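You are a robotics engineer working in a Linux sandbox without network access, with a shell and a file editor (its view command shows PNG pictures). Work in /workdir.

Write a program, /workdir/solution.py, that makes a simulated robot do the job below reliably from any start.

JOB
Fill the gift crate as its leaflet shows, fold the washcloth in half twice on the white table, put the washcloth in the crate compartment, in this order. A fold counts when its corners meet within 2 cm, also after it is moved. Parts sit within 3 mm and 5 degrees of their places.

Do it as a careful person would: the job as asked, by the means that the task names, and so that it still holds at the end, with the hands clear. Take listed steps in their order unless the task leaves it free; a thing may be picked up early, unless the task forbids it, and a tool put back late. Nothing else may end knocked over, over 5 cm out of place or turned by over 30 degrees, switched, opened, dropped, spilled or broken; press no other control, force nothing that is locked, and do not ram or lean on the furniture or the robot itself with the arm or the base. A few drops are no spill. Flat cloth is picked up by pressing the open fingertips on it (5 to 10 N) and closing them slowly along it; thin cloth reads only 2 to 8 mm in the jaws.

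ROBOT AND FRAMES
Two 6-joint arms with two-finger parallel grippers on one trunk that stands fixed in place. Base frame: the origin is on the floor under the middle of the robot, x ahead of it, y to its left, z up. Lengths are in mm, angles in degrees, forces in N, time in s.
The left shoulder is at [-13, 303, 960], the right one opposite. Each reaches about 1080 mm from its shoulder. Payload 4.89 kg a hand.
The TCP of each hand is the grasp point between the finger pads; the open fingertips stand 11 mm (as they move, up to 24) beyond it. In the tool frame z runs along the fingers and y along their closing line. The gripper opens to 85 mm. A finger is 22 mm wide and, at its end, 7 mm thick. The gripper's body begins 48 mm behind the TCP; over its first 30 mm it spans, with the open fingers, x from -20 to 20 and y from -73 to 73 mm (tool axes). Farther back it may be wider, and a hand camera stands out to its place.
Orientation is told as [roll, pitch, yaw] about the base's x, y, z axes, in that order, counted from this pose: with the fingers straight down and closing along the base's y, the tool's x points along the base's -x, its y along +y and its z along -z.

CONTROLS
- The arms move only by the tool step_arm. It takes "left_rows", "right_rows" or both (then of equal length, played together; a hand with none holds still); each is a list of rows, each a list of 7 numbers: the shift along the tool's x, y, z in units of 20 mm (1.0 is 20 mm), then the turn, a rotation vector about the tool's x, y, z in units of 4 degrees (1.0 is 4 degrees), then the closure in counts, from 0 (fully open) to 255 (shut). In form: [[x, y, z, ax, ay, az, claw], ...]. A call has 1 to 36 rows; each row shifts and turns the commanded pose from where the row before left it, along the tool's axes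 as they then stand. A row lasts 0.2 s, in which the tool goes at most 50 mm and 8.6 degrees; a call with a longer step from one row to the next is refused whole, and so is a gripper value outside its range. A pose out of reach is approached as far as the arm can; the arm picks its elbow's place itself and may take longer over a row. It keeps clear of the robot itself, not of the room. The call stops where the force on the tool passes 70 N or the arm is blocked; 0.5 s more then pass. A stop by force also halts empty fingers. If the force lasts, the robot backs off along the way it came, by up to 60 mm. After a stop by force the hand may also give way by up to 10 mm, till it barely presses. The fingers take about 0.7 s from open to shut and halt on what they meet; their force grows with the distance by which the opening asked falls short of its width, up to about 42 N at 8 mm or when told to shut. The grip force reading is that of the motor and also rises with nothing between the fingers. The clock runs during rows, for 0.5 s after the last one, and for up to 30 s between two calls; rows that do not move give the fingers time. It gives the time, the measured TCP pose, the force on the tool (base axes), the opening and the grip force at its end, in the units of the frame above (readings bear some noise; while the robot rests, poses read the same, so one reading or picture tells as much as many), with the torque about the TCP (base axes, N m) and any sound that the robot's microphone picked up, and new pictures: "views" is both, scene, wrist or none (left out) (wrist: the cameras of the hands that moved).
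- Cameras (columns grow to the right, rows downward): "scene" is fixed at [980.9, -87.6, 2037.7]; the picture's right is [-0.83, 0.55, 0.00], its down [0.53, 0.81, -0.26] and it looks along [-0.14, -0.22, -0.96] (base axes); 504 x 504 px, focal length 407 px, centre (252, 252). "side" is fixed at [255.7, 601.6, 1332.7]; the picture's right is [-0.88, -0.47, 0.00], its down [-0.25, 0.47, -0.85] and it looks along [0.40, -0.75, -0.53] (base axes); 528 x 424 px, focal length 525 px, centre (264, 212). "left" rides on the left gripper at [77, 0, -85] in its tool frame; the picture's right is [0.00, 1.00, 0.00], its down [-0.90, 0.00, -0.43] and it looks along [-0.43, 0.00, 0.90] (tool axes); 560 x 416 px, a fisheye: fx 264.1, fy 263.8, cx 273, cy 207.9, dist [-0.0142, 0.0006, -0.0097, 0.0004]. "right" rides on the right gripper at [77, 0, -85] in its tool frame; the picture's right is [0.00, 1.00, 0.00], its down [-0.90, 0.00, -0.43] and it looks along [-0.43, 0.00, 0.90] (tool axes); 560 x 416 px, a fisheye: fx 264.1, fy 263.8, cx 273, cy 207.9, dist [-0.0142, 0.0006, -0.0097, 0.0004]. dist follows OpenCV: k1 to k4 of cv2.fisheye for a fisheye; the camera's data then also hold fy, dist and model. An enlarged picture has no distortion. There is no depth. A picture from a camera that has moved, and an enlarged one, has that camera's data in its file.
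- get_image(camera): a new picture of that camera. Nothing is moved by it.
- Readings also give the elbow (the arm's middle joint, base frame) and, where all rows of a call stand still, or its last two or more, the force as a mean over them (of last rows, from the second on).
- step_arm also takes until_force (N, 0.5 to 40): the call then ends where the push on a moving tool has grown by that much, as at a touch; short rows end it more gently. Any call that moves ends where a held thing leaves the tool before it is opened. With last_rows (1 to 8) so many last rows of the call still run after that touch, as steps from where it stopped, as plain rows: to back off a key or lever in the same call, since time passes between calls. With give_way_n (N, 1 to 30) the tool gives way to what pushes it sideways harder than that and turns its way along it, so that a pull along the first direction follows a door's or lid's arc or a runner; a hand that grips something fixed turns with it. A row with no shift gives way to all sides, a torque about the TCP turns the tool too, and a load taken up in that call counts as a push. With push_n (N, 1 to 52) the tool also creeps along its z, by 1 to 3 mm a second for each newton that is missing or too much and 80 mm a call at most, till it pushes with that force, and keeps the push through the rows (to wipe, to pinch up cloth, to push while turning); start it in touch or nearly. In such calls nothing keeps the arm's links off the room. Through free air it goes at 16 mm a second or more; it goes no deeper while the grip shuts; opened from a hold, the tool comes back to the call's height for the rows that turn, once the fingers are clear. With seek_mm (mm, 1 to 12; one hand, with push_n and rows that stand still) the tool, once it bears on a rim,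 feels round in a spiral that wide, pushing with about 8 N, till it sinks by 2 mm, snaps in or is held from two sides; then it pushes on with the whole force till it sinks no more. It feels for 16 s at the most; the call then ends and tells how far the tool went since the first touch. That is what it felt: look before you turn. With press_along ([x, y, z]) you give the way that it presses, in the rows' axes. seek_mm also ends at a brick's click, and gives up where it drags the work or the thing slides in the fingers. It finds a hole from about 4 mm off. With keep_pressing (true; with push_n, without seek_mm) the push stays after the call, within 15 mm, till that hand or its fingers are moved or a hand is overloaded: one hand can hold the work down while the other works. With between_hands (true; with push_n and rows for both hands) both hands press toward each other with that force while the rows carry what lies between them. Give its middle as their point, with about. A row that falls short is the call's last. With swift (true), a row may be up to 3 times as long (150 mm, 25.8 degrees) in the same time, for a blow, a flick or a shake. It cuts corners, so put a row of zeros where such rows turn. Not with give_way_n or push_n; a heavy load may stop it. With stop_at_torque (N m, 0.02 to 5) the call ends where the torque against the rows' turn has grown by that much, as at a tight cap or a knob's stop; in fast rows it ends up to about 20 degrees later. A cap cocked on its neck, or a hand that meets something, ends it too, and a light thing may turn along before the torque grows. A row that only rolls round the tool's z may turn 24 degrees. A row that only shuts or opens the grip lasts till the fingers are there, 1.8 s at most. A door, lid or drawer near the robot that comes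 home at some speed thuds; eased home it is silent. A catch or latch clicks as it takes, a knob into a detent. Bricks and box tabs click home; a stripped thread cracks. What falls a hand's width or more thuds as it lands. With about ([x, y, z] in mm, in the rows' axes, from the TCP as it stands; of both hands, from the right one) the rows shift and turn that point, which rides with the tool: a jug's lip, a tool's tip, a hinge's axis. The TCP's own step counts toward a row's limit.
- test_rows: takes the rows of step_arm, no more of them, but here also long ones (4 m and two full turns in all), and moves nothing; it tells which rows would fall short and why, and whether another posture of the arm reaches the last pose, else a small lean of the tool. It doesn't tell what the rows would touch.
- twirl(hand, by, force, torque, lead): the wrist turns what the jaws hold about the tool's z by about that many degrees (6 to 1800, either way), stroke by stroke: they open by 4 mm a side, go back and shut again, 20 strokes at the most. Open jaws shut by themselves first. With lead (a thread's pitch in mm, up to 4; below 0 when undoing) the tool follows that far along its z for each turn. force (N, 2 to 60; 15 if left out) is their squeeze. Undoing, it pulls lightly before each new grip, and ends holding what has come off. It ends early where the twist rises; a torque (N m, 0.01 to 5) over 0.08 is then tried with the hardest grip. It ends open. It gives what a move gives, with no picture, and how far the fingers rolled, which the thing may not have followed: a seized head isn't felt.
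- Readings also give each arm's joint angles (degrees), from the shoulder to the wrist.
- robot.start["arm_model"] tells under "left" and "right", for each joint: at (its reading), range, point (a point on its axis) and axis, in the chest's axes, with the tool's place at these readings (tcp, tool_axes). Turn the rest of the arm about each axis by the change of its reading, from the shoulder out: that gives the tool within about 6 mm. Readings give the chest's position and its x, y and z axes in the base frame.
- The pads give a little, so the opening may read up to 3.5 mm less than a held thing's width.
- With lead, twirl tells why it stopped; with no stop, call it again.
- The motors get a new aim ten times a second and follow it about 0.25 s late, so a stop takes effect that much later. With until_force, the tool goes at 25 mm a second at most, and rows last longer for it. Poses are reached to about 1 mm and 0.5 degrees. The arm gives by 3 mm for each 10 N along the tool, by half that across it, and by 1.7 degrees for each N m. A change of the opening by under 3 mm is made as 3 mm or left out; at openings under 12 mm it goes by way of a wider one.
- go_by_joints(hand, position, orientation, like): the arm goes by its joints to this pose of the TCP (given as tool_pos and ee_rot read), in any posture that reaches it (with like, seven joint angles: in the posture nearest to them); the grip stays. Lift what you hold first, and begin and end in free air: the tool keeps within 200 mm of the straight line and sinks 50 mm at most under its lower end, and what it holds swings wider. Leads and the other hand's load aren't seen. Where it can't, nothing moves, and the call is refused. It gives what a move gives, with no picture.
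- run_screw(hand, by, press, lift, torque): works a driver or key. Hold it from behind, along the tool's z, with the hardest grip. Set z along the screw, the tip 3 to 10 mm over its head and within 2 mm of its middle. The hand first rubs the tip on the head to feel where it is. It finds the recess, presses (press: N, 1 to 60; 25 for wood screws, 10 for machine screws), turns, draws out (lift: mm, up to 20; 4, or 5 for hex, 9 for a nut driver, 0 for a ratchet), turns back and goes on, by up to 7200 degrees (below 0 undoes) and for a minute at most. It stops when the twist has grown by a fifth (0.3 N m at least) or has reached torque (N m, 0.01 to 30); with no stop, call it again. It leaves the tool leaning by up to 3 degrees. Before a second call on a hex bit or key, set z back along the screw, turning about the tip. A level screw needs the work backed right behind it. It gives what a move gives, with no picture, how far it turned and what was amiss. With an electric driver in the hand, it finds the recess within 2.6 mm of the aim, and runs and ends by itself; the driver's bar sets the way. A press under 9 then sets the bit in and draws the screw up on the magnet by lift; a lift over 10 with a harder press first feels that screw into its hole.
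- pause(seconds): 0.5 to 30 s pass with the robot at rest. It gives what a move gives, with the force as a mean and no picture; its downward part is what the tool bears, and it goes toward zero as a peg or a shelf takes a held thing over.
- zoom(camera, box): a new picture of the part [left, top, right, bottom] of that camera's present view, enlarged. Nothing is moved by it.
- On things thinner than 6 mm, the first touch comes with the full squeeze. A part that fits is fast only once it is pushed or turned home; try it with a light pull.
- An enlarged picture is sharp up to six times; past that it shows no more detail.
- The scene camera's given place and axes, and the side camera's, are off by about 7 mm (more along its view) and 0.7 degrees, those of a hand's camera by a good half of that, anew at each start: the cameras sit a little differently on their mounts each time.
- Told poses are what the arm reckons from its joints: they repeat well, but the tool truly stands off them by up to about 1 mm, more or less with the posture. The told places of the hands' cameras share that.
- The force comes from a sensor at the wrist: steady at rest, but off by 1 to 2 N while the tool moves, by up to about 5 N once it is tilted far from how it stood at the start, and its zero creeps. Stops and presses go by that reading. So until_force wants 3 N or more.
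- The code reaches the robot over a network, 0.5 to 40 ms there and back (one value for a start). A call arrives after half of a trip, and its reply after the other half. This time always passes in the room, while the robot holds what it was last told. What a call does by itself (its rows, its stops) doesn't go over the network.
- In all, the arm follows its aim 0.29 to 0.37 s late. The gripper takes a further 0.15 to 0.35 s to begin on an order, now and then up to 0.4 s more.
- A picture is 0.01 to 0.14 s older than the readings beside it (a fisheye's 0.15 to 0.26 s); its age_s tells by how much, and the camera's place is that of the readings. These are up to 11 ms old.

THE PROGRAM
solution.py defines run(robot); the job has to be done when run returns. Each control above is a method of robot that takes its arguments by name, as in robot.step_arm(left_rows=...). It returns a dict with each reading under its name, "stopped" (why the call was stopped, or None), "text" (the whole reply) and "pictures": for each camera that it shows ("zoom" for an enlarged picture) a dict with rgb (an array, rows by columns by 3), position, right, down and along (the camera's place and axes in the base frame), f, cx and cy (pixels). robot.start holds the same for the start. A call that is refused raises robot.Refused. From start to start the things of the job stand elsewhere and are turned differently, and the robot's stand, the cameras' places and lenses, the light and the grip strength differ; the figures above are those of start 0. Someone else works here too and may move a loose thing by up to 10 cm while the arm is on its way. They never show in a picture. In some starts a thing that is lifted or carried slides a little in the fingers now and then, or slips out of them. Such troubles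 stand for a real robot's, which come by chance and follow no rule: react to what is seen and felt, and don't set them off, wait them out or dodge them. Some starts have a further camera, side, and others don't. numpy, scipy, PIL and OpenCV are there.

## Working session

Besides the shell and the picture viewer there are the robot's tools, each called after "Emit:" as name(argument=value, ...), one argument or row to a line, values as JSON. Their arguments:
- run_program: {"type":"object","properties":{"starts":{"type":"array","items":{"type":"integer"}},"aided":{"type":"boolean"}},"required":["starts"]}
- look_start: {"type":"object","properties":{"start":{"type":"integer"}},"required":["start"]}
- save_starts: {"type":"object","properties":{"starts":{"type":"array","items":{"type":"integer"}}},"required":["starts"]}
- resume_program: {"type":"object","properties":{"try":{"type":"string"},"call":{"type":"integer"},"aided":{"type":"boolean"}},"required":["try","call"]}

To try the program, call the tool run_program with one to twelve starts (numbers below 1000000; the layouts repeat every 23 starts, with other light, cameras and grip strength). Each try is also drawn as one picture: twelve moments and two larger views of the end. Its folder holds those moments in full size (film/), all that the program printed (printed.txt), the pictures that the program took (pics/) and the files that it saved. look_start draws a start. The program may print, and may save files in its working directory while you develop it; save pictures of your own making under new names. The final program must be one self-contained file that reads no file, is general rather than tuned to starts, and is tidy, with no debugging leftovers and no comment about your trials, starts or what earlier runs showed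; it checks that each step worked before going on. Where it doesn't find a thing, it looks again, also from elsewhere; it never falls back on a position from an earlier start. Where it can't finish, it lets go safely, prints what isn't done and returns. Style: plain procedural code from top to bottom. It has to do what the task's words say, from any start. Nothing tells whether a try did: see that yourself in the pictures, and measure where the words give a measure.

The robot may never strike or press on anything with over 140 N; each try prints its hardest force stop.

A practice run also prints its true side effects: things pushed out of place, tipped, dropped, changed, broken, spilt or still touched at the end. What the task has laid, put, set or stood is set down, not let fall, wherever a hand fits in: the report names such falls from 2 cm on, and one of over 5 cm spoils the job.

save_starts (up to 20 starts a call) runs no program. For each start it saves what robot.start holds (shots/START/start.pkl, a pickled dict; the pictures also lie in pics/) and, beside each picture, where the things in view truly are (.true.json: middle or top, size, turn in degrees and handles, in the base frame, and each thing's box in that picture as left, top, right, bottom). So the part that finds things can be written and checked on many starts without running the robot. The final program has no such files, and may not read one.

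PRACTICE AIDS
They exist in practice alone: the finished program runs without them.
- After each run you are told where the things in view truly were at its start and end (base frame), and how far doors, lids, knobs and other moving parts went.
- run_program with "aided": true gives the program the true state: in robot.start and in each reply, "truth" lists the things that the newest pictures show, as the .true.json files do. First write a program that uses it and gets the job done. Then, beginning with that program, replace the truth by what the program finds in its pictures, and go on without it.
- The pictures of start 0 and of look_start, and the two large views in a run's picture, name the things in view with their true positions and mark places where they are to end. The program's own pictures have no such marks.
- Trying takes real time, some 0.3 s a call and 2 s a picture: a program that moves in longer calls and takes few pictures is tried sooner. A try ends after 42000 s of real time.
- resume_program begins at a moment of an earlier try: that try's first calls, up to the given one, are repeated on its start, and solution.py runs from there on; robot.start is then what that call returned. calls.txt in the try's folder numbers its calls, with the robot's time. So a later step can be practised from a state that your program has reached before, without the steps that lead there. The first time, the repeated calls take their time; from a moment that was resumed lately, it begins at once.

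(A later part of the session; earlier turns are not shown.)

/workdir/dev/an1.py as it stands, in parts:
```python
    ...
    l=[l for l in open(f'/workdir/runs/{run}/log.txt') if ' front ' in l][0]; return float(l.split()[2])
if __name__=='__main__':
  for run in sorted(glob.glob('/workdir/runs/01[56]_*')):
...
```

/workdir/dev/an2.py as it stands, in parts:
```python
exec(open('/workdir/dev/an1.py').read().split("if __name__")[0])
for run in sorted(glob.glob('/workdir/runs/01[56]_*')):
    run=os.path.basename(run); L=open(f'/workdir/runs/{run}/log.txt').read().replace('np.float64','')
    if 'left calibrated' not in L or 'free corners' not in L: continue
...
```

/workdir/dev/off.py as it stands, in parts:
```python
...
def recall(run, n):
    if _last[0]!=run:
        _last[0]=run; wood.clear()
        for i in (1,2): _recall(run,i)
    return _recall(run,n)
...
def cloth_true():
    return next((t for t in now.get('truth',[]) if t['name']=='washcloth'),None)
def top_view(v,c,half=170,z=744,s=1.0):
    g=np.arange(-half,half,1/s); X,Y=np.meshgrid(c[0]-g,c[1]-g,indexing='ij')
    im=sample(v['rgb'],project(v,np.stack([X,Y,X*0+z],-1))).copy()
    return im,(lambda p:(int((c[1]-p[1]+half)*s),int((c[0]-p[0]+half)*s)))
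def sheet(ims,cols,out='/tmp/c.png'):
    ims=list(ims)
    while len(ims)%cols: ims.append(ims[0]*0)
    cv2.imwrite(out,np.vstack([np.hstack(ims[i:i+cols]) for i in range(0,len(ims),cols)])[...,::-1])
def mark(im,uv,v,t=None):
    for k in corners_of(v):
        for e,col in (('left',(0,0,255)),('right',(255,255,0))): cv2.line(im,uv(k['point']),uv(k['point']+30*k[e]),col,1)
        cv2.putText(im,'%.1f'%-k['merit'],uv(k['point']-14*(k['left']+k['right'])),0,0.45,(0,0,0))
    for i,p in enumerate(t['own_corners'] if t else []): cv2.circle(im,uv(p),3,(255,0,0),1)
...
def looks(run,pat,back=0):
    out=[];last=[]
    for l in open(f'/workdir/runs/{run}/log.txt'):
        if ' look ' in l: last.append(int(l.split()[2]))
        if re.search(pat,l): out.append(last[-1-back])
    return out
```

Emit:
run_program(
  starts=[46,47,48,49,50,51,52,53,54,55,56,57],
  aided=true,
)

```text
start 46: the program ran to its end; ended at 323 s after 194 calls; force stops 0; side effects: none; picture: runs/017_start46/film.png
truly, at the start (base frame, mm): bamboo soap dish middle [684.0, -185.0, 750.0], turned 104.0 degrees; honey soap middle [850.0, -731.0, 752.0], turned -32.0 degrees; bath salts jar middle [703.0, -341.0, 768.0], turned 4.0 degrees; pink bath tablet middle [732.0, -722.0, 752.0], turned -116.0 degrees; bath oil vial middle [708.0, -474.0, 772.0], turned 135.0 degrees; washcloth middle [859.0, -31.0, 758.0], its own corners [[918.0, 10.0, 743.0], [956.0, -85.0, 743.0], [727.0, -36.0, 743.0], [871.0, 104.0, 743.0]], 36% lying open; white table top [980.0, -272.0, 740.0], turned -90.0 degrees; crate compartment top [875.0, -388.0, 746.0], turned -90.0 degrees
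truly, at the end (base frame, mm): bamboo soap dish middle [834.0, -540.0, 762.0], turned 90.0 degrees; honey soap middle [850.0, -731.0, 752.0], turned -32.0 degrees; bath salts jar middle [920.0, -526.0, 780.0], turned -3.0 degrees; pink bath tablet middle [732.0, -722.0, 752.0], turned -116.0 degrees; bath oil vial middle [708.0, -474.0, 772.0], turned 135.0 degrees; washcloth middle [660.0, -178.0, 751.0], its own corners [[595.0, -249.0, 758.0], [599.0, -244.0, 738.0], [604.0, -240.0, 729.0], [599.0, -234.0, 762.0]], 28% lying open; white table top [980.0, -272.0, 740.0], turned -90.0 degrees; crate compartment top [875.0, -387.0, 746.0], turned -90.0 degrees; batch card middle [790.0, 390.0, 890.0], turned -87.0 degrees

start 47: the program ran to its end; ended at 397 s after 237 calls; force stops 0; side effects: none; picture: runs/017_start47/film.png
truly, at the start (base frame, mm): bamboo soap dish middle [736.0, -215.0, 750.0], turned -86.0 degrees; honey soap middle [703.0, -386.0, 752.0], turned -83.0 degrees; bath salts jar middle [862.0, -731.0, 768.0], turned 65.0 degrees; pink bath tablet middle [744.0, -728.0, 752.0], turned 180.0 degrees; bath oil vial middle [688.0, -492.0, 772.0], turned 118.0 degrees; washcloth middle [779.0, 17.0, 756.0], its own corners [[854.0, 31.0, 745.0], [850.0, -79.0, 743.0], [650.0, 73.0, 743.0], [846.0, 132.0, 744.0]], 39% lying open; white table top [980.0, -272.0, 740.0], turned -90.0 degrees; crate compartment top [875.0, -388.0, 746.0], turned -90.0 degrees
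truly, at the end (base frame, mm): bamboo soap dish middle [834.0, -540.0, 762.0], turned -90.0 degrees; honey soap middle [703.0, -386.0, 752.0], turned -83.0 degrees; bath salts jar middle [862.0, -731.0, 768.0], turned 65.0 degrees; pink bath tablet middle [744.0, -728.0, 752.0], turned 180.0 degrees; bath oil vial middle [688.0, -492.0, 772.0], turned 118.0 degrees; washcloth middle [669.0, -174.0, 752.0], its own corners [[614.0, -243.0, 749.0], [601.0, -238.0, 743.0], [608.0, -231.0, 768.0], [607.0, -243.0, 764.0]], 27% lying open; white table top [980.0, -272.0, 740.0], turned -90.0 degrees; crate compartment top [875.0, -386.0, 746.0], turned -90.0 degrees; batch card middle [790.0, 390.0, 890.0], turned -87.0 degrees; gift crate middle [875.0, -466.0, 757.0], turned -90.0 degrees

start 48: the program ran to its end; ended at 184 s after 123 calls; force stops 0; side effects: none; picture: runs/017_start48/film.png
truly, at the start (base frame, mm): bamboo soap dish middle [779.0, -6.0, 750.0], turned 65.0 degrees; honey soap middle [695.0, -178.0, 752.0], turned -125.0 degrees; bath salts jar middle [666.0, -364.0, 768.0], turned 46.0 degrees; pink bath tablet middle [660.0, -441.0, 752.0], turned -105.0 degrees; bath oil vial middle [741.0, -455.0, 772.0], turned 100.0 degrees; washcloth middle [834.0, 189.0, 758.0], its own corners [[918.0, 191.0, 750.0], [907.0, 99.0, 743.0], [715.0, 240.0, 743.0], [897.0, 303.0, 744.0]], 35% lying open; white table top [980.0, -72.0, 740.0], turned -90.0 degrees; crate compartment top [875.0, -188.0, 746.0], turned -90.0 degrees
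truly, at the end (base frame, mm): bamboo soap dish middle [835.0, -340.0, 762.0], turned -90.0 degrees; honey soap middle [695.0, -178.0, 752.0], turned -125.0 degrees; bath salts jar middle [666.0, -364.0, 768.0], turned 46.0 degrees; pink bath tablet middle [660.0, -441.0, 752.0], turned -105.0 degrees; bath oil vial middle [741.0, -455.0, 772.0], turned 100.0 degrees; washcloth middle [724.0, -7.0, 748.0], its own corners [[570.0, 57.0, 706.0], [693.0, -135.0, 743.0], [916.0, -27.0, 763.0], [664.0, -46.0, 749.0]], 51% lying open; white table top [980.0, -72.0, 740.0], turned -90.0 degrees; crate compartment top [875.0, -187.0, 746.0], turned -90.0 degrees; batch card middle [790.0, 590.0, 890.0], turned -87.0 degrees

start 49: the program ran to its end; ended at 190 s after 105 calls; force stops 0; side effects: none; picture: runs/017_start49/film.png
truly, at the start (base frame, mm): bamboo soap dish middle [696.0, -9.0, 750.0], turned -51.0 degrees; honey soap middle [706.0, -205.0, 752.0], turned 1.0 degrees; bath salts jar middle [701.0, -285.0, 768.0], turned -41.0 degrees; pink bath tablet middle [784.0, -518.0, 752.0], turned -50.0 degrees; bath oil vial middle [723.0, -437.0, 772.0], turned 60.0 degrees; washcloth middle [840.0, 161.0, 756.0], its own corners [[928.0, 139.0, 743.0], [894.0, 48.0, 743.0], [711.0, 232.0, 743.0], [927.0, 267.0, 743.0]], 43% lying open; white table top [980.0, -72.0, 740.0], turned -90.0 degrees; crate compartment top [875.0, -188.0, 746.0], turned -90.0 degrees
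truly, at the end (base frame, mm): bamboo soap dish middle [785.0, 1.0, 750.0], turned -43.0 degrees; honey soap middle [706.0, -205.0, 752.0], turned 1.0 degrees; bath salts jar middle [701.0, -285.0, 768.0], turned -41.0 degrees; pink bath tablet middle [784.0, -518.0, 752.0], turned -50.0 degrees; bath oil vial middle [723.0, -437.0, 772.0], turned 60.0 degrees; washcloth middle [875.0, -191.0, 758.0], its own corners [[810.0, -248.0, 769.0], [806.0, -249.0, 749.0], [817.0, -263.0, 755.0], [812.0, -265.0, 764.0]], 27% lying open; white table top [980.0, -72.0, 740.0], turned -90.0 degrees; crate compartment top [875.0, -188.0, 746.0], turned -90.0 degrees; gift crate middle [875.0, -267.0, 757.0], turned -90.0 degrees; gift set leaflet middle [1150.0, -96.0, 873.0], turned -104.0 degrees; batch card middle [790.0, 590.0, 890.0], turned -87.0 degrees

start 50: the program ran to its end; ended at 261 s after 135 calls; force stops 0; side effects: none; picture: runs/017_start50/film.png
truly, at the start (base frame, mm): bamboo soap dish middle [666.0, 27.0, 750.0], turned 88.0 degrees; honey soap middle [707.0, -218.0, 752.0], turned 119.0 degrees; bath salts jar middle [694.0, -532.0, 768.0], turned -173.0 degrees; pink bath tablet middle [710.0, -446.0, 752.0], turned -163.0 degrees; bath oil vial middle [657.0, -352.0, 772.0], turned -169.0 degrees; washcloth middle [802.0, 160.0, 758.0], its own corners [[859.0, 180.0, 743.0], [884.0, 75.0, 743.0], [663.0, 187.0, 744.0], [857.0, 279.0, 744.0]], 40% lying open; white table top [980.0, -72.0, 740.0], turned -90.0 degrees; crate compartment top [875.0, -188.0, 746.0], turned -90.0 degrees
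truly, at the end (base frame, mm): bamboo soap dish middle [840.0, -342.0, 762.0], turned -90.0 degrees; honey soap middle [707.0, -218.0, 752.0], turned 119.0 degrees; bath salts jar middle [694.0, -532.0, 768.0], turned -173.0 degrees; pink bath tablet middle [710.0, -446.0, 752.0], turned -163.0 degrees; bath oil vial middle [657.0, -352.0, 772.0], turned -169.0 degrees; washcloth middle [878.0, -193.0, 758.0], its own corners [[813.0, -249.0, 770.0], [810.0, -249.0, 749.0], [813.0, -261.0, 754.0], [814.0, -265.0, 763.0]], 29% lying open; white table top [980.0, -72.0, 740.0], turned -90.0 degrees; crate compartment top [879.0, -189.0, 746.0], turned -90.0 degrees; gift crate middle [879.0, -268.0, 757.0], turned -90.0 degrees; gift set leaflet middle [1161.0, -159.0, 873.0], turned -96.0 degrees; batch card middle [790.0, 590.0, 890.0], turned -87.0 degrees

start 51: the program ran to its end; ended at 226 s after 127 calls; force stops 0; side effects: none; picture: runs/017_start51/film.png
truly, at the start (base frame, mm): bamboo soap dish middle [764.0, -178.0, 750.0], turned -118.0 degrees; honey soap middle [771.0, -320.0, 752.0], turned -83.0 degrees; bath salts jar middle [773.0, -431.0, 768.0], turned 150.0 degrees; pink bath tablet middle [834.0, -576.0, 752.0], turned -141.0 degrees; bath oil vial middle [705.0, -284.0, 772.0], turned 5.0 degrees; washcloth middle [844.0, 84.0, 757.0], its own corners [[926.0, 100.0, 743.0], [926.0, -1.0, 743.0], [718.0, 132.0, 743.0], [895.0, 195.0, 744.0]], 36% lying open; white table top [1030.0, -122.0, 740.0], turned -90.0 degrees; crate compartment top [925.0, -238.0, 746.0], turned -90.0 degrees
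truly, at the end (base frame, mm): bamboo soap dish middle [884.0, -391.0, 762.0], turned 90.0 degrees; honey soap middle [771.0, -320.0, 752.0], turned -83.0 degrees; bath salts jar middle [773.0, -431.0, 768.0], turned 150.0 degrees; pink bath tablet middle [834.0, -576.0, 752.0], turned -141.0 degrees; bath oil vial middle [705.0, -284.0, 772.0], turned 5.0 degrees; washcloth middle [927.0, -244.0, 758.0], its own corners [[864.0, -301.0, 771.0], [857.0, -299.0, 749.0], [862.0, -313.0, 754.0], [864.0, -316.0, 764.0]], 28% lying open; white table top [1030.0, -122.0, 740.0], turned -90.0 degrees; crate compartment top [925.0, -238.0, 746.0], turned -90.0 degrees; gift crate middle [925.0, -317.0, 757.0], turned -90.0 degrees; gift set leaflet middle [1189.0, -287.0, 873.0], turned -86.0 degrees; batch card middle [840.0, 540.0, 890.0], turned -87.0 degrees

start 52: the program ran to its end; ended at 278 s after 157 calls; force stops 0; side effects: none; picture: runs/017_start52/film.png
truly, at the start (base frame, mm): bamboo soap dish middle [680.0, -5.0, 750.0], turned 1.0 degrees; honey soap middle [712.0, -303.0, 752.0], turned 154.0 degrees; bath salts jar middle [856.0, -491.0, 768.0], turned -9.0 degrees; pink bath tablet middle [734.0, -497.0, 752.0], turned 13.0 degrees; bath oil vial middle [655.0, -426.0, 772.0], turned 33.0 degrees; washcloth middle [884.0, 158.0, 760.0], its own corners [[962.0, 188.0, 743.0], [973.0, 87.0, 743.0], [755.0, 180.0, 743.0], [905.0, 290.0, 743.0]], 35% lying open; white table top [980.0, -72.0, 740.0], turned -90.0 degrees; crate compartment top [875.0, -188.0, 746.0], turned -90.0 degrees; gift crate middle [875.0, -267.0, 757.0], turned -90.0 degrees
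truly, at the end (base frame, mm): bamboo soap dish middle [835.0, -341.0, 762.0], turned -90.0 degrees; honey soap middle [712.0, -303.0, 752.0], turned 154.0 degrees; bath salts jar middle [856.0, -491.0, 768.0], turned -9.0 degrees; pink bath tablet middle [734.0, -497.0, 752.0], turned 13.0 degrees; bath oil vial middle [655.0, -426.0, 772.0], turned 33.0 degrees; washcloth middle [875.0, -191.0, 759.0], its own corners [[817.0, -265.0, 760.0], [813.0, -261.0, 749.0], [801.0, -244.0, 750.0], [818.0, -255.0, 768.0]], 27% lying open; white table top [980.0, -72.0, 740.0], turned -90.0 degrees; crate compartment top [875.0, -188.0, 746.0], turned -90.0 degrees; gift crate middle [875.0, -267.0, 757.0], turned -90.0 degrees; gift set leaflet middle [1091.0, -113.0, 873.0], turned -90.0 degrees; batch card middle [790.0, 590.0, 890.0], turned -87.0 degrees

start 53: the program ran to its end; ended at 364 s after 224 calls; force stops 0; side effects: none; picture: runs/017_start53/film.png
truly, at the start (base frame, mm): bamboo soap dish middle [710.0, -274.0, 750.0], turned -67.0 degrees; honey soap middle [707.0, -393.0, 752.0], turned 112.0 degrees; bath salts jar middle [705.0, -115.0, 768.0], turned 9.0 degrees; pink bath tablet middle [909.0, -632.0, 752.0], turned -88.0 degrees; bath oil vial middle [679.0, -479.0, 772.0], turned -107.0 degrees; washcloth middle [850.0, 43.0, 757.0], its own corners [[935.0, 75.0, 744.0], [955.0, -14.0, 743.0], [706.0, 34.0, 743.0], [869.0, 176.0, 744.0]], 42% lying open; white table top [980.0, -172.0, 740.0], turned -90.0 degrees; crate compartment top [875.0, -288.0, 746.0], turned -90.0 degrees
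truly, at the end (base frame, mm): bamboo soap dish middle [836.0, -442.0, 762.0], turned -90.0 degrees; honey soap middle [707.0, -393.0, 752.0], turned 112.0 degrees; bath salts jar middle [921.0, -428.0, 780.0], turned 12.0 degrees; pink bath tablet middle [909.0, -632.0, 752.0], turned -88.0 degrees; bath oil vial middle [679.0, -479.0, 772.0], turned -107.0 degrees; washcloth middle [672.0, -89.0, 753.0], its own corners [[619.0, -148.0, 765.0], [621.0, -157.0, 743.0], [607.0, -159.0, 736.0], [609.0, -165.0, 758.0]], 27% lying open; white table top [980.0, -172.0, 740.0], turned -90.0 degrees; crate compartment top [875.0, -288.0, 746.0], turned -90.0 degrees; batch card middle [790.0, 490.0, 890.0], turned -87.0 degrees; gift crate middle [875.0, -367.0, 757.0], turned -90.0 degrees

start 54: the program ran to its end; ended at 179 s after 119 calls; force stops 0; side effects: none; picture: runs/017_start54/film.png
truly, at the start (base frame, mm): bamboo soap dish middle [696.0, -109.0, 750.0], turned 131.0 degrees; honey soap middle [775.0, -635.0, 752.0], turned -77.0 degrees; bath salts jar middle [702.0, -294.0, 768.0], turned -76.0 degrees; pink bath tablet middle [715.0, -498.0, 752.0], turned -92.0 degrees; bath oil vial middle [730.0, -439.0, 772.0], turned -80.0 degrees; washcloth middle [835.0, 79.0, 757.0], its own corners [[912.0, 131.0, 746.0], [951.0, 40.0, 743.0], [694.0, 50.0, 743.0], [818.0, 208.0, 744.0]], 39% lying open; white table top [980.0, -172.0, 740.0], turned -90.0 degrees; crate compartment top [875.0, -288.0, 746.0], turned -90.0 degrees; gift crate middle [875.0, -367.0, 757.0], turned -90.0 degrees
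truly, at the end (base frame, mm): bamboo soap dish middle [834.0, -442.0, 762.0], turned 90.0 degrees; honey soap middle [775.0, -635.0, 752.0], turned -77.0 degrees; bath salts jar middle [702.0, -294.0, 768.0], turned -76.0 degrees; pink bath tablet middle [715.0, -498.0, 752.0], turned -92.0 degrees; bath oil vial middle [730.0, -439.0, 772.0], turned -80.0 degrees; washcloth middle [721.0, -109.0, 747.0], its own corners [[591.0, -97.0, 669.0], [649.0, -141.0, 743.0], [915.0, -132.0, 761.0], [670.0, -171.0, 762.0]], 42% lying open; white table top [980.0, -172.0, 740.0], turned -90.0 degrees; crate compartment top [875.0, -287.0, 746.0], turned -90.0 degrees; batch card middle [790.0, 490.0, 890.0], turned -87.0 degrees

start 55: the program ran to its end; ended at 230 s after 136 calls; force stops 0; side effects: none; picture: runs/017_start55/film.png
truly, at the start (base frame, mm): bamboo soap dish middle [702.0, 44.0, 750.0], turned -117.0 degrees; honey soap middle [708.0, -312.0, 752.0], turned -123.0 degrees; bath salts jar middle [814.0, -505.0, 768.0], turned -148.0 degrees; pink bath tablet middle [689.0, -520.0, 752.0], turned 158.0 degrees; bath oil vial middle [721.0, -440.0, 772.0], turned 78.0 degrees; washcloth middle [865.0, 165.0, 758.0], its own corners [[941.0, 203.0, 743.0], [966.0, 128.0, 751.0], [731.0, 161.0, 744.0], [889.0, 283.0, 744.0]], 35% lying open; white table top [980.0, -72.0, 740.0], turned -90.0 degrees; crate compartment top [875.0, -188.0, 746.0], turned -90.0 degrees
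truly, at the end (base frame, mm): bamboo soap dish middle [835.0, -341.0, 762.0], turned 90.0 degrees; honey soap middle [708.0, -312.0, 752.0], turned -123.0 degrees; bath salts jar middle [814.0, -505.0, 768.0], turned -148.0 degrees; pink bath tablet middle [689.0, -520.0, 752.0], turned 158.0 degrees; bath oil vial middle [721.0, -440.0, 772.0], turned 78.0 degrees; washcloth middle [874.0, -192.0, 757.0], its own corners [[811.0, -246.0, 771.0], [805.0, -249.0, 749.0], [807.0, -261.0, 754.0], [810.0, -263.0, 765.0]], 27% lying open; white table top [980.0, -72.0, 740.0], turned -90.0 degrees; crate compartment top [875.0, -188.0, 746.0], turned -90.0 degrees; gift crate middle [875.0, -267.0, 757.0], turned -90.0 degrees; gift set leaflet middle [1170.0, -187.0, 873.0], turned -83.0 degrees; batch card middle [790.0, 590.0, 890.0], turned -87.0 degrees

start 56: the program ran to its end; ended at 217 s after 127 calls; force stops 0; side effects: none; picture: runs/017_start56/film.png
truly, at the start (base frame, mm): bamboo soap dish middle [747.0, -120.0, 750.0], turned 70.0 degrees; honey soap middle [697.0, -323.0, 752.0], turned -118.0 degrees; bath salts jar middle [713.0, -663.0, 768.0], turned 114.0 degrees; pink bath tablet middle [681.0, -581.0, 752.0], turned -63.0 degrees; bath oil vial middle [711.0, -515.0, 772.0], turned -73.0 degrees; washcloth middle [888.0, 36.0, 758.0], its own corners [[974.0, 62.0, 747.0], [992.0, -8.0, 754.0], [752.0, 20.0, 744.0], [916.0, 152.0, 744.0]], 36% lying open; white table top [980.0, -172.0, 740.0], turned -90.0 degrees; crate compartment top [875.0, -288.0, 746.0], turned -90.0 degrees; gift crate middle [875.0, -367.0, 757.0], turned -90.0 degrees
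truly, at the end (base frame, mm): bamboo soap dish middle [834.0, -442.0, 762.0], turned -90.0 degrees; honey soap middle [697.0, -323.0, 752.0], turned -118.0 degrees; bath salts jar middle [713.0, -663.0, 768.0], turned 114.0 degrees; pink bath tablet middle [681.0, -581.0, 752.0], turned -63.0 degrees; bath oil vial middle [711.0, -515.0, 772.0], turned -73.0 degrees; washcloth middle [875.0, -295.0, 758.0], its own corners [[813.0, -354.0, 770.0], [807.0, -351.0, 749.0], [809.0, -364.0, 754.0], [812.0, -367.0, 764.0]], 27% lying open; white table top [980.0, -172.0, 740.0], turned -90.0 degrees; crate compartment top [875.0, -288.0, 746.0], turned -90.0 degrees; gift crate middle [875.0, -368.0, 757.0], turned -90.0 degrees; gift set leaflet middle [1150.0, -219.0, 873.0], turned -76.0 degrees; batch card middle [790.0, 490.0, 890.0], turned -87.0 degrees

start 57: the program ran to its end; ended at 248 s after 134 calls; force stops 0; side effects: none; picture: runs/017_start57/film.png
truly, at the start (base frame, mm): bamboo soap dish middle [712.0, -161.0, 750.0], turned 60.0 degrees; honey soap middle [726.0, -348.0, 752.0], turned 85.0 degrees; bath salts jar middle [710.0, -457.0, 768.0], turned 14.0 degrees; pink bath tablet middle [644.0, -447.0, 752.0], turned 179.0 degrees; bath oil vial middle [719.0, -634.0, 772.0], turned 53.0 degrees; washcloth middle [864.0, 34.0, 757.0], its own corners [[938.0, 84.0, 743.0], [978.0, -5.0, 743.0], [736.0, 22.0, 743.0], [834.0, 168.0, 743.0]], 37% lying open; white table top [980.0, -172.0, 740.0], turned -90.0 degrees; crate compartment top [875.0, -288.0, 746.0], turned -90.0 degrees
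truly, at the end (base frame, mm): bamboo soap dish middle [839.0, -443.0, 762.0], turned -89.0 degrees; honey soap middle [726.0, -348.0, 752.0], turned 85.0 degrees; bath salts jar middle [710.0, -457.0, 768.0], turned 14.0 degrees; pink bath tablet middle [644.0, -447.0, 752.0], turned 179.0 degrees; bath oil vial middle [719.0, -634.0, 772.0], turned 53.0 degrees; washcloth middle [874.0, -290.0, 759.0], its own corners [[819.0, -345.0, 771.0], [803.0, -352.0, 749.0], [814.0, -368.0, 753.0], [808.0, -354.0, 765.0]], 28% lying open; white table top [980.0, -172.0, 740.0], turned -90.0 degrees; crate compartment top [877.0, -290.0, 746.0], turned -89.0 degrees; gift crate middle [877.0, -370.0, 757.0], turned -89.0 degrees; gift set leaflet middle [1163.0, -195.0, 873.0], turned -81.0 degrees; batch card middle [790.0, 490.0, 890.0], turned -87.0 degrees
```

```bash
cd /workdir/runs; for k in 46 47 48 49 50 51 52 53 54 55 56 57; do echo "== $k"; grep -E "CLOTH (SHAPE|END)|FORCED|FAILED|overhang|width |ASTRAY" 017_start$k/log.txt | sed 's/np.float64//g; s/^[0-9.]* //; s/CLOTH //; s/open.*top/top/; s/3d [0-9]* //; s/^move.*\])\]/MOVE/' | tr -d "'{}" | cut -c1-110 | awk '!/max2d (2[0-9][0-9]|3[0-9][0-9]) top [56]/' | head -14; done
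```

```text
== 46
FORCED arc
SHAPE [34, 227, 4] [[220, -2, 11], [215, 274, 13], [-1, 277, 1]] max2d 356 top 23.0
SHAPE [23, 228, 3] [[1, -3, 6], [5, 271, 4], [9, 276, 0]] max2d 279 top 19.0
SHAPE [22, 228, 3] [[0, -4, 6], [0, -9, 16], [4, 6, 21]] max2d 16 top 36.0
overhang -22 [146.4 150. ]
overhang 28 [147.8 147.9]
move [(r, [536.6, -186.4, 745.8, 90.0, -80.0, 0.0], [1.4, 1.5, 70.4, -0.2, 0.4, -0.0], [0.0, -0.3, 1.1], [-0.0
move [(r, [482.8, -184.7, 899.5, 89.8, -79.6, -0.0], [38.0, 0.7, -65.9, 0.0, 0.0, 0.0], [1.1, 0.4, 0.2], [-0.0
SHAPE [-16, 226, -11] [[-5, -4, 9], [-9, -9, 29], [-5, 6, 33]] max2d 16 top 35.0
overhang 28 [147.2 150. ]
move [(r, [536.6, -186.3, 745.8, 90.0, -80.0, 0.0], [1.0, 1.4, 70.6, 0.6, 0.2, -0.6], [0.3, -0.4, 0.9], [-0.01
move [(r, [482.3, -184.9, 899.6, 90.6, -79.8, -0.6], [38.3, 1.6, -65.8, -0.4, 0.7, 0.0], [-0.5, 0.1, 0.7], [-0
SHAPE [-16, 226, -11] [[-5, -4, 9], [-9, -9, 29], [-5, 6, 33]] max2d 16 top 35.0
overhang 29 [147.3 150.3]
== 47
FORCED left
SHAPE [235, 510, 3] [[-8, -133, 0], [-156, -283, 9], [-263, -41, -1]] max2d 323 top 32.0
SHAPE [103, 174, 4] [[267, 64, 0], [205, 329, 0], [-67, 269, -1]] max2d 392 top 10.0
SHAPE [37, 222, 5] [[15, -3, 3], [-14, 267, 4], [-13, 276, -2]] max2d 280 top 20.0
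SHAPE [36, 225, 5] [[13, -4, 4], [5, -5, 20], [6, 8, 23]] max2d 14 top 35.0
overhang -32 [151.1 149.1]
overhang 22 [155.3 147.3]
overhang 22 [155.  146.8]
overhang 22 [155.6 146.8]
SHAPE [-18, 227, 4] [[12, -5, 5], [5, -6, 20], [6, 7, 24]] max2d 13 top 35.0
overhang 21 [150.7 149.2]
overhang 22 [154.8 147.1]
overhang 22 [156. 146.]
overhang 23 [154.6 146.6]
== 48
FORCED slip
SHAPE [-48, 323, -34] [[123, -192, 37], [346, -84, 57], [94, -103, 43]] max2d 356 top 26.0
SHAPE [-48, 323, -34] [[123, -192, 37], [346, -84, 57], [94, -103, 43]] max2d 356 top 26.0
SHAPE [-48, 323, -34] [[123, -192, 37], [346, -84, 57], [94, -103, 43]] max2d 356 top 26.0
SHAPE [-48, 323, -34] [[123, -192, 37], [346, -84, 57], [94, -103, 43]] max2d 356 top 26.0
SHAPE [-48, 323, -34] [[123, -192, 37], [346, -84, 57], [94, -103, 43]] max2d 356 top 26.0
SHAPE [-48, 323, -34] [[123, -192, 37], [346, -84, 57], [94, -103, 43]] max2d 356 top 26.0
SHAPE [-48, 323, -34] [[123, -192, 37], [346, -84, 57], [94, -103, 43]] max2d 356 top 26.0
FAILED the washcloth does not come to lie folded twice
== 49
SHAPE [21, 247, 3] [[4, -10, 7], [22, 260, 5], [32, 274, 1]] max2d 285 top 20.0
SHAPE [23, 240, 3] [[0, -10, 6], [0, -13, 18], [9, 1, 22]] max2d 17 top 30.0
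overhang -21 [143.9 152.4]
overhang 24 [143.5 152.6]
width 10.9 [4.4, 1.4, 8.7]
END [186, 17, 9] [[11, -14, 6], [6, -16, 15], [4, 1, 20]] max2d 18 top 40.0
== 50
SHAPE [26, 235, 3] [[7, -10, 8], [8, 265, 8], [10, 276, 3]] max2d 286 top 23.0
SHAPE [23, 233, 3] [[0, -9, 5], [-1, -13, 14], [3, 0, 22]] max2d 14 top 33.0
overhang -25 [144.1 154.2]
overhang 31 [143.9 149. ]
width 9.2 [0.9, -0.1, 3.6]
END [190, 19, 9] [[3, -12, 5], [4, -16, 14], [3, 0, 21]] max2d 16 top 32.0
== 51
SHAPE [30, 231, 3] [[7, -11, 7], [-2, 261, 4], [7, 275, 2]] max2d 286 top 21.0
SHAPE [28, 232, 3] [[0, -12, 5], [4, -15, 15], [12, -4, 23]] max2d 16 top 34.0
overhang -26 [147.1 155.2]
overhang 29 [146. 152.]
width 10.1 [2.8, -0.1, 3.7]
END [186, 17, 9] [[5, -14, 5], [7, -17, 15], [7, -2, 22]] max2d 18 top 33.0
== 52
FORCED arc
SHAPE [37, 228, 5] [[221, -6, 10], [217, 270, 12], [1, 275, 0]] max2d 357 top 23.0
SHAPE [19, 227, 3] [[2, -9, 6], [2, 264, 1], [14, 275, 0]] max2d 284 top 21.0
SHAPE [17, 228, 3] [[2, -9, 5], [6, -12, 15], [17, -5, 21]] max2d 18 top 33.0
overhang -19 [150.9 151. ]
overhang 24 [153.2 149.9]
width 9.5 [1.3, 1.5, 5.0]
END [181, 23, 10] [[12, -17, -1], [16, -21, 10], [17, -11, 18]] max2d 26 top 42.0
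== 53
FORCED left
SHAPE [312, 446, 4] [[-13, -181, -1], [-279, -199, -1], [-247, 54, 0]] max2d 343 top 35.0
SHAPE [34, 222, 4] [[-15, 2, -1], [-13, 265, 0], [-1, 276, -1]] max2d 276 top 21.0
SHAPE [35, 219, 3] [[-18, -1, 0], [-12, -7, 17], [-2, 10, 22]] max2d 20 top 45.0
overhang -14 [156.9 148.4]
overhang 17 [164.4 147.4]
overhang 18 [163.8 146.8]
overhang 18 [164.  146.9]
SHAPE [9, 211, 3] [[-16, -2, -5], [-12, -8, 16], [-3, 9, 22]] max2d 19 top 47.0
overhang 16 [154.7 148.5]
overhang 21 [162.1 146.8]
overhang 22 [162.1 146.8]
overhang 21 [161.9 147.4]
SHAPE [3, 210, 3] [[-15, -2, -7], [-12, -8, 15], [-3, 9, 22]] max2d 19 top 47.0
== 54
FORCED slip
SHAPE [-27, 269, -71] [[58, -44, 74], [324, -35, 92], [79, -74, 93]] max2d 326 top 34.0
SHAPE [-27, 269, -71] [[58, -44, 74], [324, -35, 92], [79, -74, 93]] max2d 326 top 34.0
SHAPE [-27, 269, -71] [[58, -44, 74], [324, -35, 92], [79, -74, 93]] max2d 326 top 34.0
SHAPE [-27, 269, -71] [[58, -44, 74], [324, -35, 92], [79, -74, 93]] max2d 326 top 34.0
SHAPE [-27, 269, -71] [[58, -44, 74], [324, -35, 92], [79, -74, 93]] max2d 326 top 34.0
SHAPE [-27, 269, -71] [[58, -44, 74], [324, -35, 92], [79, -74, 93]] max2d 326 top 34.0
SHAPE [-27, 269, -71] [[58, -44, 74], [324, -35, 92], [79, -74, 93]] max2d 326 top 34.0
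FAILED the washcloth does not come to lie folded twice
== 55
SHAPE [28, 231, 3] [[5, -9, 8], [0, 265, 4], [9, 276, 0]] max2d 285 top 21.0
SHAPE [27, 232, 3] [[0, -10, 6], [2, -13, 18], [10, 1, 24]] max2d 16 top 32.0
overhang -24 [143.9 153.5]
overhang 32 [142.8 149.1]
width 10.3 [0.5, 0.1, 3.9]
END [186, 17, 9] [[2, -12, 5], [5, -14, 16], [6, 3, 22]] max2d 17 top 33.0
== 56
SHAPE [26, 234, 3] [[8, -11, 8], [0, 262, 3], [11, 276, 1]] max2d 287 top 22.0
SHAPE [23, 237, 3] [[1, -11, 5], [4, -14, 18], [15, -4, 24]] max2d 16 top 34.0
overhang -23 [145.6 154.1]
overhang 32 [144.8 152.2]
width 9.3 [1.3, -1.1, 2.5]
END [187, 17, 9] [[2, -13, 5], [5, -16, 15], [6, -3, 21]] max2d 17 top 35.0
== 57
SHAPE [317, 454, 3] [[40, -89, 0], [-202, -62, 0], [-104, 84, 0]] max2d 244 top 49.0
SHAPE [23, 232, 4] [[9, -11, 16], [1, 255, 3], [13, 274, 0]] max2d 285 top 25.0
SHAPE [24, 230, 4] [[9, -10, 14], [6, 2, 30], [18, 12, 30]] max2d 24 top 40.0
overhang -20 [147.5 147.4]
overhang 28 [148.2 145.9]
width 10.4 [1.4, -1.6, 3.9]
END [182, 18, 9] [[11, -16, 4], [5, -2, 16], [16, 7, 22]] max2d 24 top 43.0
```

```bash
cd /workdir/runs; for k in 49 50 51 52 55 56 57; do echo "== $k"; grep -E "CLOTH (PUSHED|clamped|END)" 017_start$k/log.txt | sed 's/np.float64//g; s/^[0-9.]* //; s/CLOTH //; s/open.*top/top/; s/3d [0-9]* //' ; done; grep ASTRAY 017_start46/log.txt | head -2 | cut -c150-420; grep -h "seen " 017_start*/log.txt | cut -c1-70 | tr '\n' ';'; grep -h " front " 017*/log.txt | cut -d' ' -f3 | tr '\n' ' '
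```

```text
== 49
PUSHED [23, 240, 3] [[0, -10, 6], [0, -13, 18], [9, 1, 22]] max2d 17 top 30.0
PUSHED [-14, 232, -4] [[-2, -8, 6], [-3, -12, 23], [4, 3, 29]] max2d 17 top 30.0
clamped [-23, 236, 9] [[-3, -9, 7], [3, -15, 21], [13, 3, 31]] max2d 21 top 41.0
END [186, 17, 9] [[11, -14, 6], [6, -16, 15], [4, 1, 20]] max2d 18 top 40.0
== 50
PUSHED [23, 233, 3] [[0, -9, 5], [-1, -13, 14], [3, 0, 22]] max2d 14 top 33.0
PUSHED [-22, 232, -9] [[-3, -9, 5], [-7, -12, 20], [-5, 1, 29]] max2d 14 top 32.0
clamped [-24, 235, 14] [[-3, -11, 5], [3, -15, 18], [10, 0, 28]] max2d 17 top 43.0
END [190, 19, 9] [[3, -12, 5], [4, -16, 14], [3, 0, 21]] max2d 16 top 32.0
== 51
PUSHED [28, 232, 3] [[0, -12, 5], [4, -15, 15], [12, -4, 23]] max2d 16 top 34.0
PUSHED [-22, 227, -6] [[-2, -11, 6], [-1, -15, 22], [7, -3, 32]] max2d 15 top 33.0
clamped [-24, 229, 13] [[-2, -12, 3], [6, -17, 17], [13, -3, 24]] max2d 18 top 42.0
END [186, 17, 9] [[5, -14, 5], [7, -17, 15], [7, -2, 22]] max2d 18 top 33.0
== 52
PUSHED [17, 228, 3] [[2, -9, 5], [6, -12, 15], [17, -5, 21]] max2d 18 top 33.0
PUSHED [-14, 225, -10] [[-3, -9, 10], [-2, -12, 29], [9, -5, 34]] max2d 13 top 33.0
clamped [-26, 230, 10] [[0, -12, 3], [8, -16, 15], [17, -6, 21]] max2d 18 top 37.0
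END [181, 23, 10] [[12, -17, -1], [16, -21, 10], [17, -11, 18]] max2d 26 top 42.0
== 55
PUSHED [27, 232, 3] [[0, -10, 6], [2, -13, 18], [10, 1, 24]] max2d 16 top 32.0
PUSHED [-21, 229, -11] [[-3, -10, 6], [-6, -13, 25], [1, 2, 38]] max2d 17 top 32.0
clamped [-26, 232, 13] [[-3, -10, 6], [5, -16, 17], [12, 0, 25]] max2d 18 top 42.0
END [186, 17, 9] [[2, -12, 5], [5, -14, 16], [6, 3, 22]] max2d 17 top 33.0
== 56
PUSHED [23, 237, 3] [[1, -11, 5], [4, -14, 18], [15, -4, 24]] max2d 16 top 34.0
PUSHED [-22, 231, -9] [[-3, -10, 6], [-3, -14, 24], [7, -3, 37]] max2d 15 top 33.0
clamped [-27, 236, 11] [[-2, -13, 4], [8, -19, 19], [15, -6, 25]] max2d 21 top 43.0
END [187, 17, 9] [[2, -13, 5], [5, -16, 15], [6, -3, 21]] max2d 17 top 35.0
== 57
PUSHED [24, 230, 4] [[9, -10, 14], [6, 2, 30], [18, 12, 30]] max2d 24 top 40.0
PUSHED [-26, 232, -1] [[7, -10, 18], [5, 2, 34], [17, 11, 34]] max2d 23 top 40.0
clamped [-25, 236, 12] [[3, -12, 3], [8, -3, 27], [19, 6, 24]] max2d 24 top 43.0
END [182, 18, 9] [[11, -16, 4], [5, -2, 16], [16, 7, 22]] max2d 24 top 43.0
!!right hand out of reach, approached as far as the arm can: row 6 (row 6: joint 4 at its end (1 is at the shoul
 !!right hand out of reach, approached as far as the arm can: row 4 (row 4: joint 4 at its end (1 is at the shoul
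250.4 seen [0.  2.2 0. ] c1 [-0.5 -5.7 -9. ];244.3 seen [2.  5.5 0. ] c1 [ 1.1 -5.2 -5. ];121.6 seen [ 1.5 -2.   0. ] c2 [ -7.6  -3.9 -11. ];190.9 seen [3.  5.5 0. ] c2 [ -8.6  -3.8 -11. ];156.1 seen [-0.9  4.9  0. ] c2 [ -7.1  -5.7 -10. ];206.7 seen [-1.5  3.5  0. ] c1 [-1.9 -8.4 -9. ];211.2 seen [0.1 5.8 0. ] c2 [ 2.3 -6.6 -3. ];161.4 seen [-1.9  4.2  0. ] c2 [ -5.9  -5.4 -11. ];152.6 seen [-0.9  6.3  0. ] c2 [ -6.3  -6.2 -11. ];183.7 seen [-1.  11.9  0. ] c1 [ 0.2 -4.6 -4. ];-255.0 -254.0 -255.0 -255.0 -255.0 -254.0 -254.0 -255.0 -255.0 -255.0 -255.0 -254.0 
```

```bash
cd /workdir/dev; python3 - <<'E'
exec(open('/workdir/dev/an1.py').read().split("if __name__")[0])
ims=[]
for run,tag,i in (('017_start48','SHAPE',1),('017_start54','SHAPE',1),('017_start47','SHAPE',1),('017_start47','SHAPE',2),('017_start53','SHAPE',1),('017_start53','SHAPE',2),('017_start57','SHAPE',1),('017_start57','END',0)):
    v=recall(run,looks(run,'CLOTH '+tag)[i]); t=cloth_true()
    im,uv=top_view(v,np.array(t['centre']),200,744,0.8); mark(im,uv,v,t); cv2.putText(im,run[4:]+' '+tag+str(i),(3,12),0,0.45,(255,0,0)); ims.append(im)
sheet(ims,4)
E
```

```text
(no output)
```

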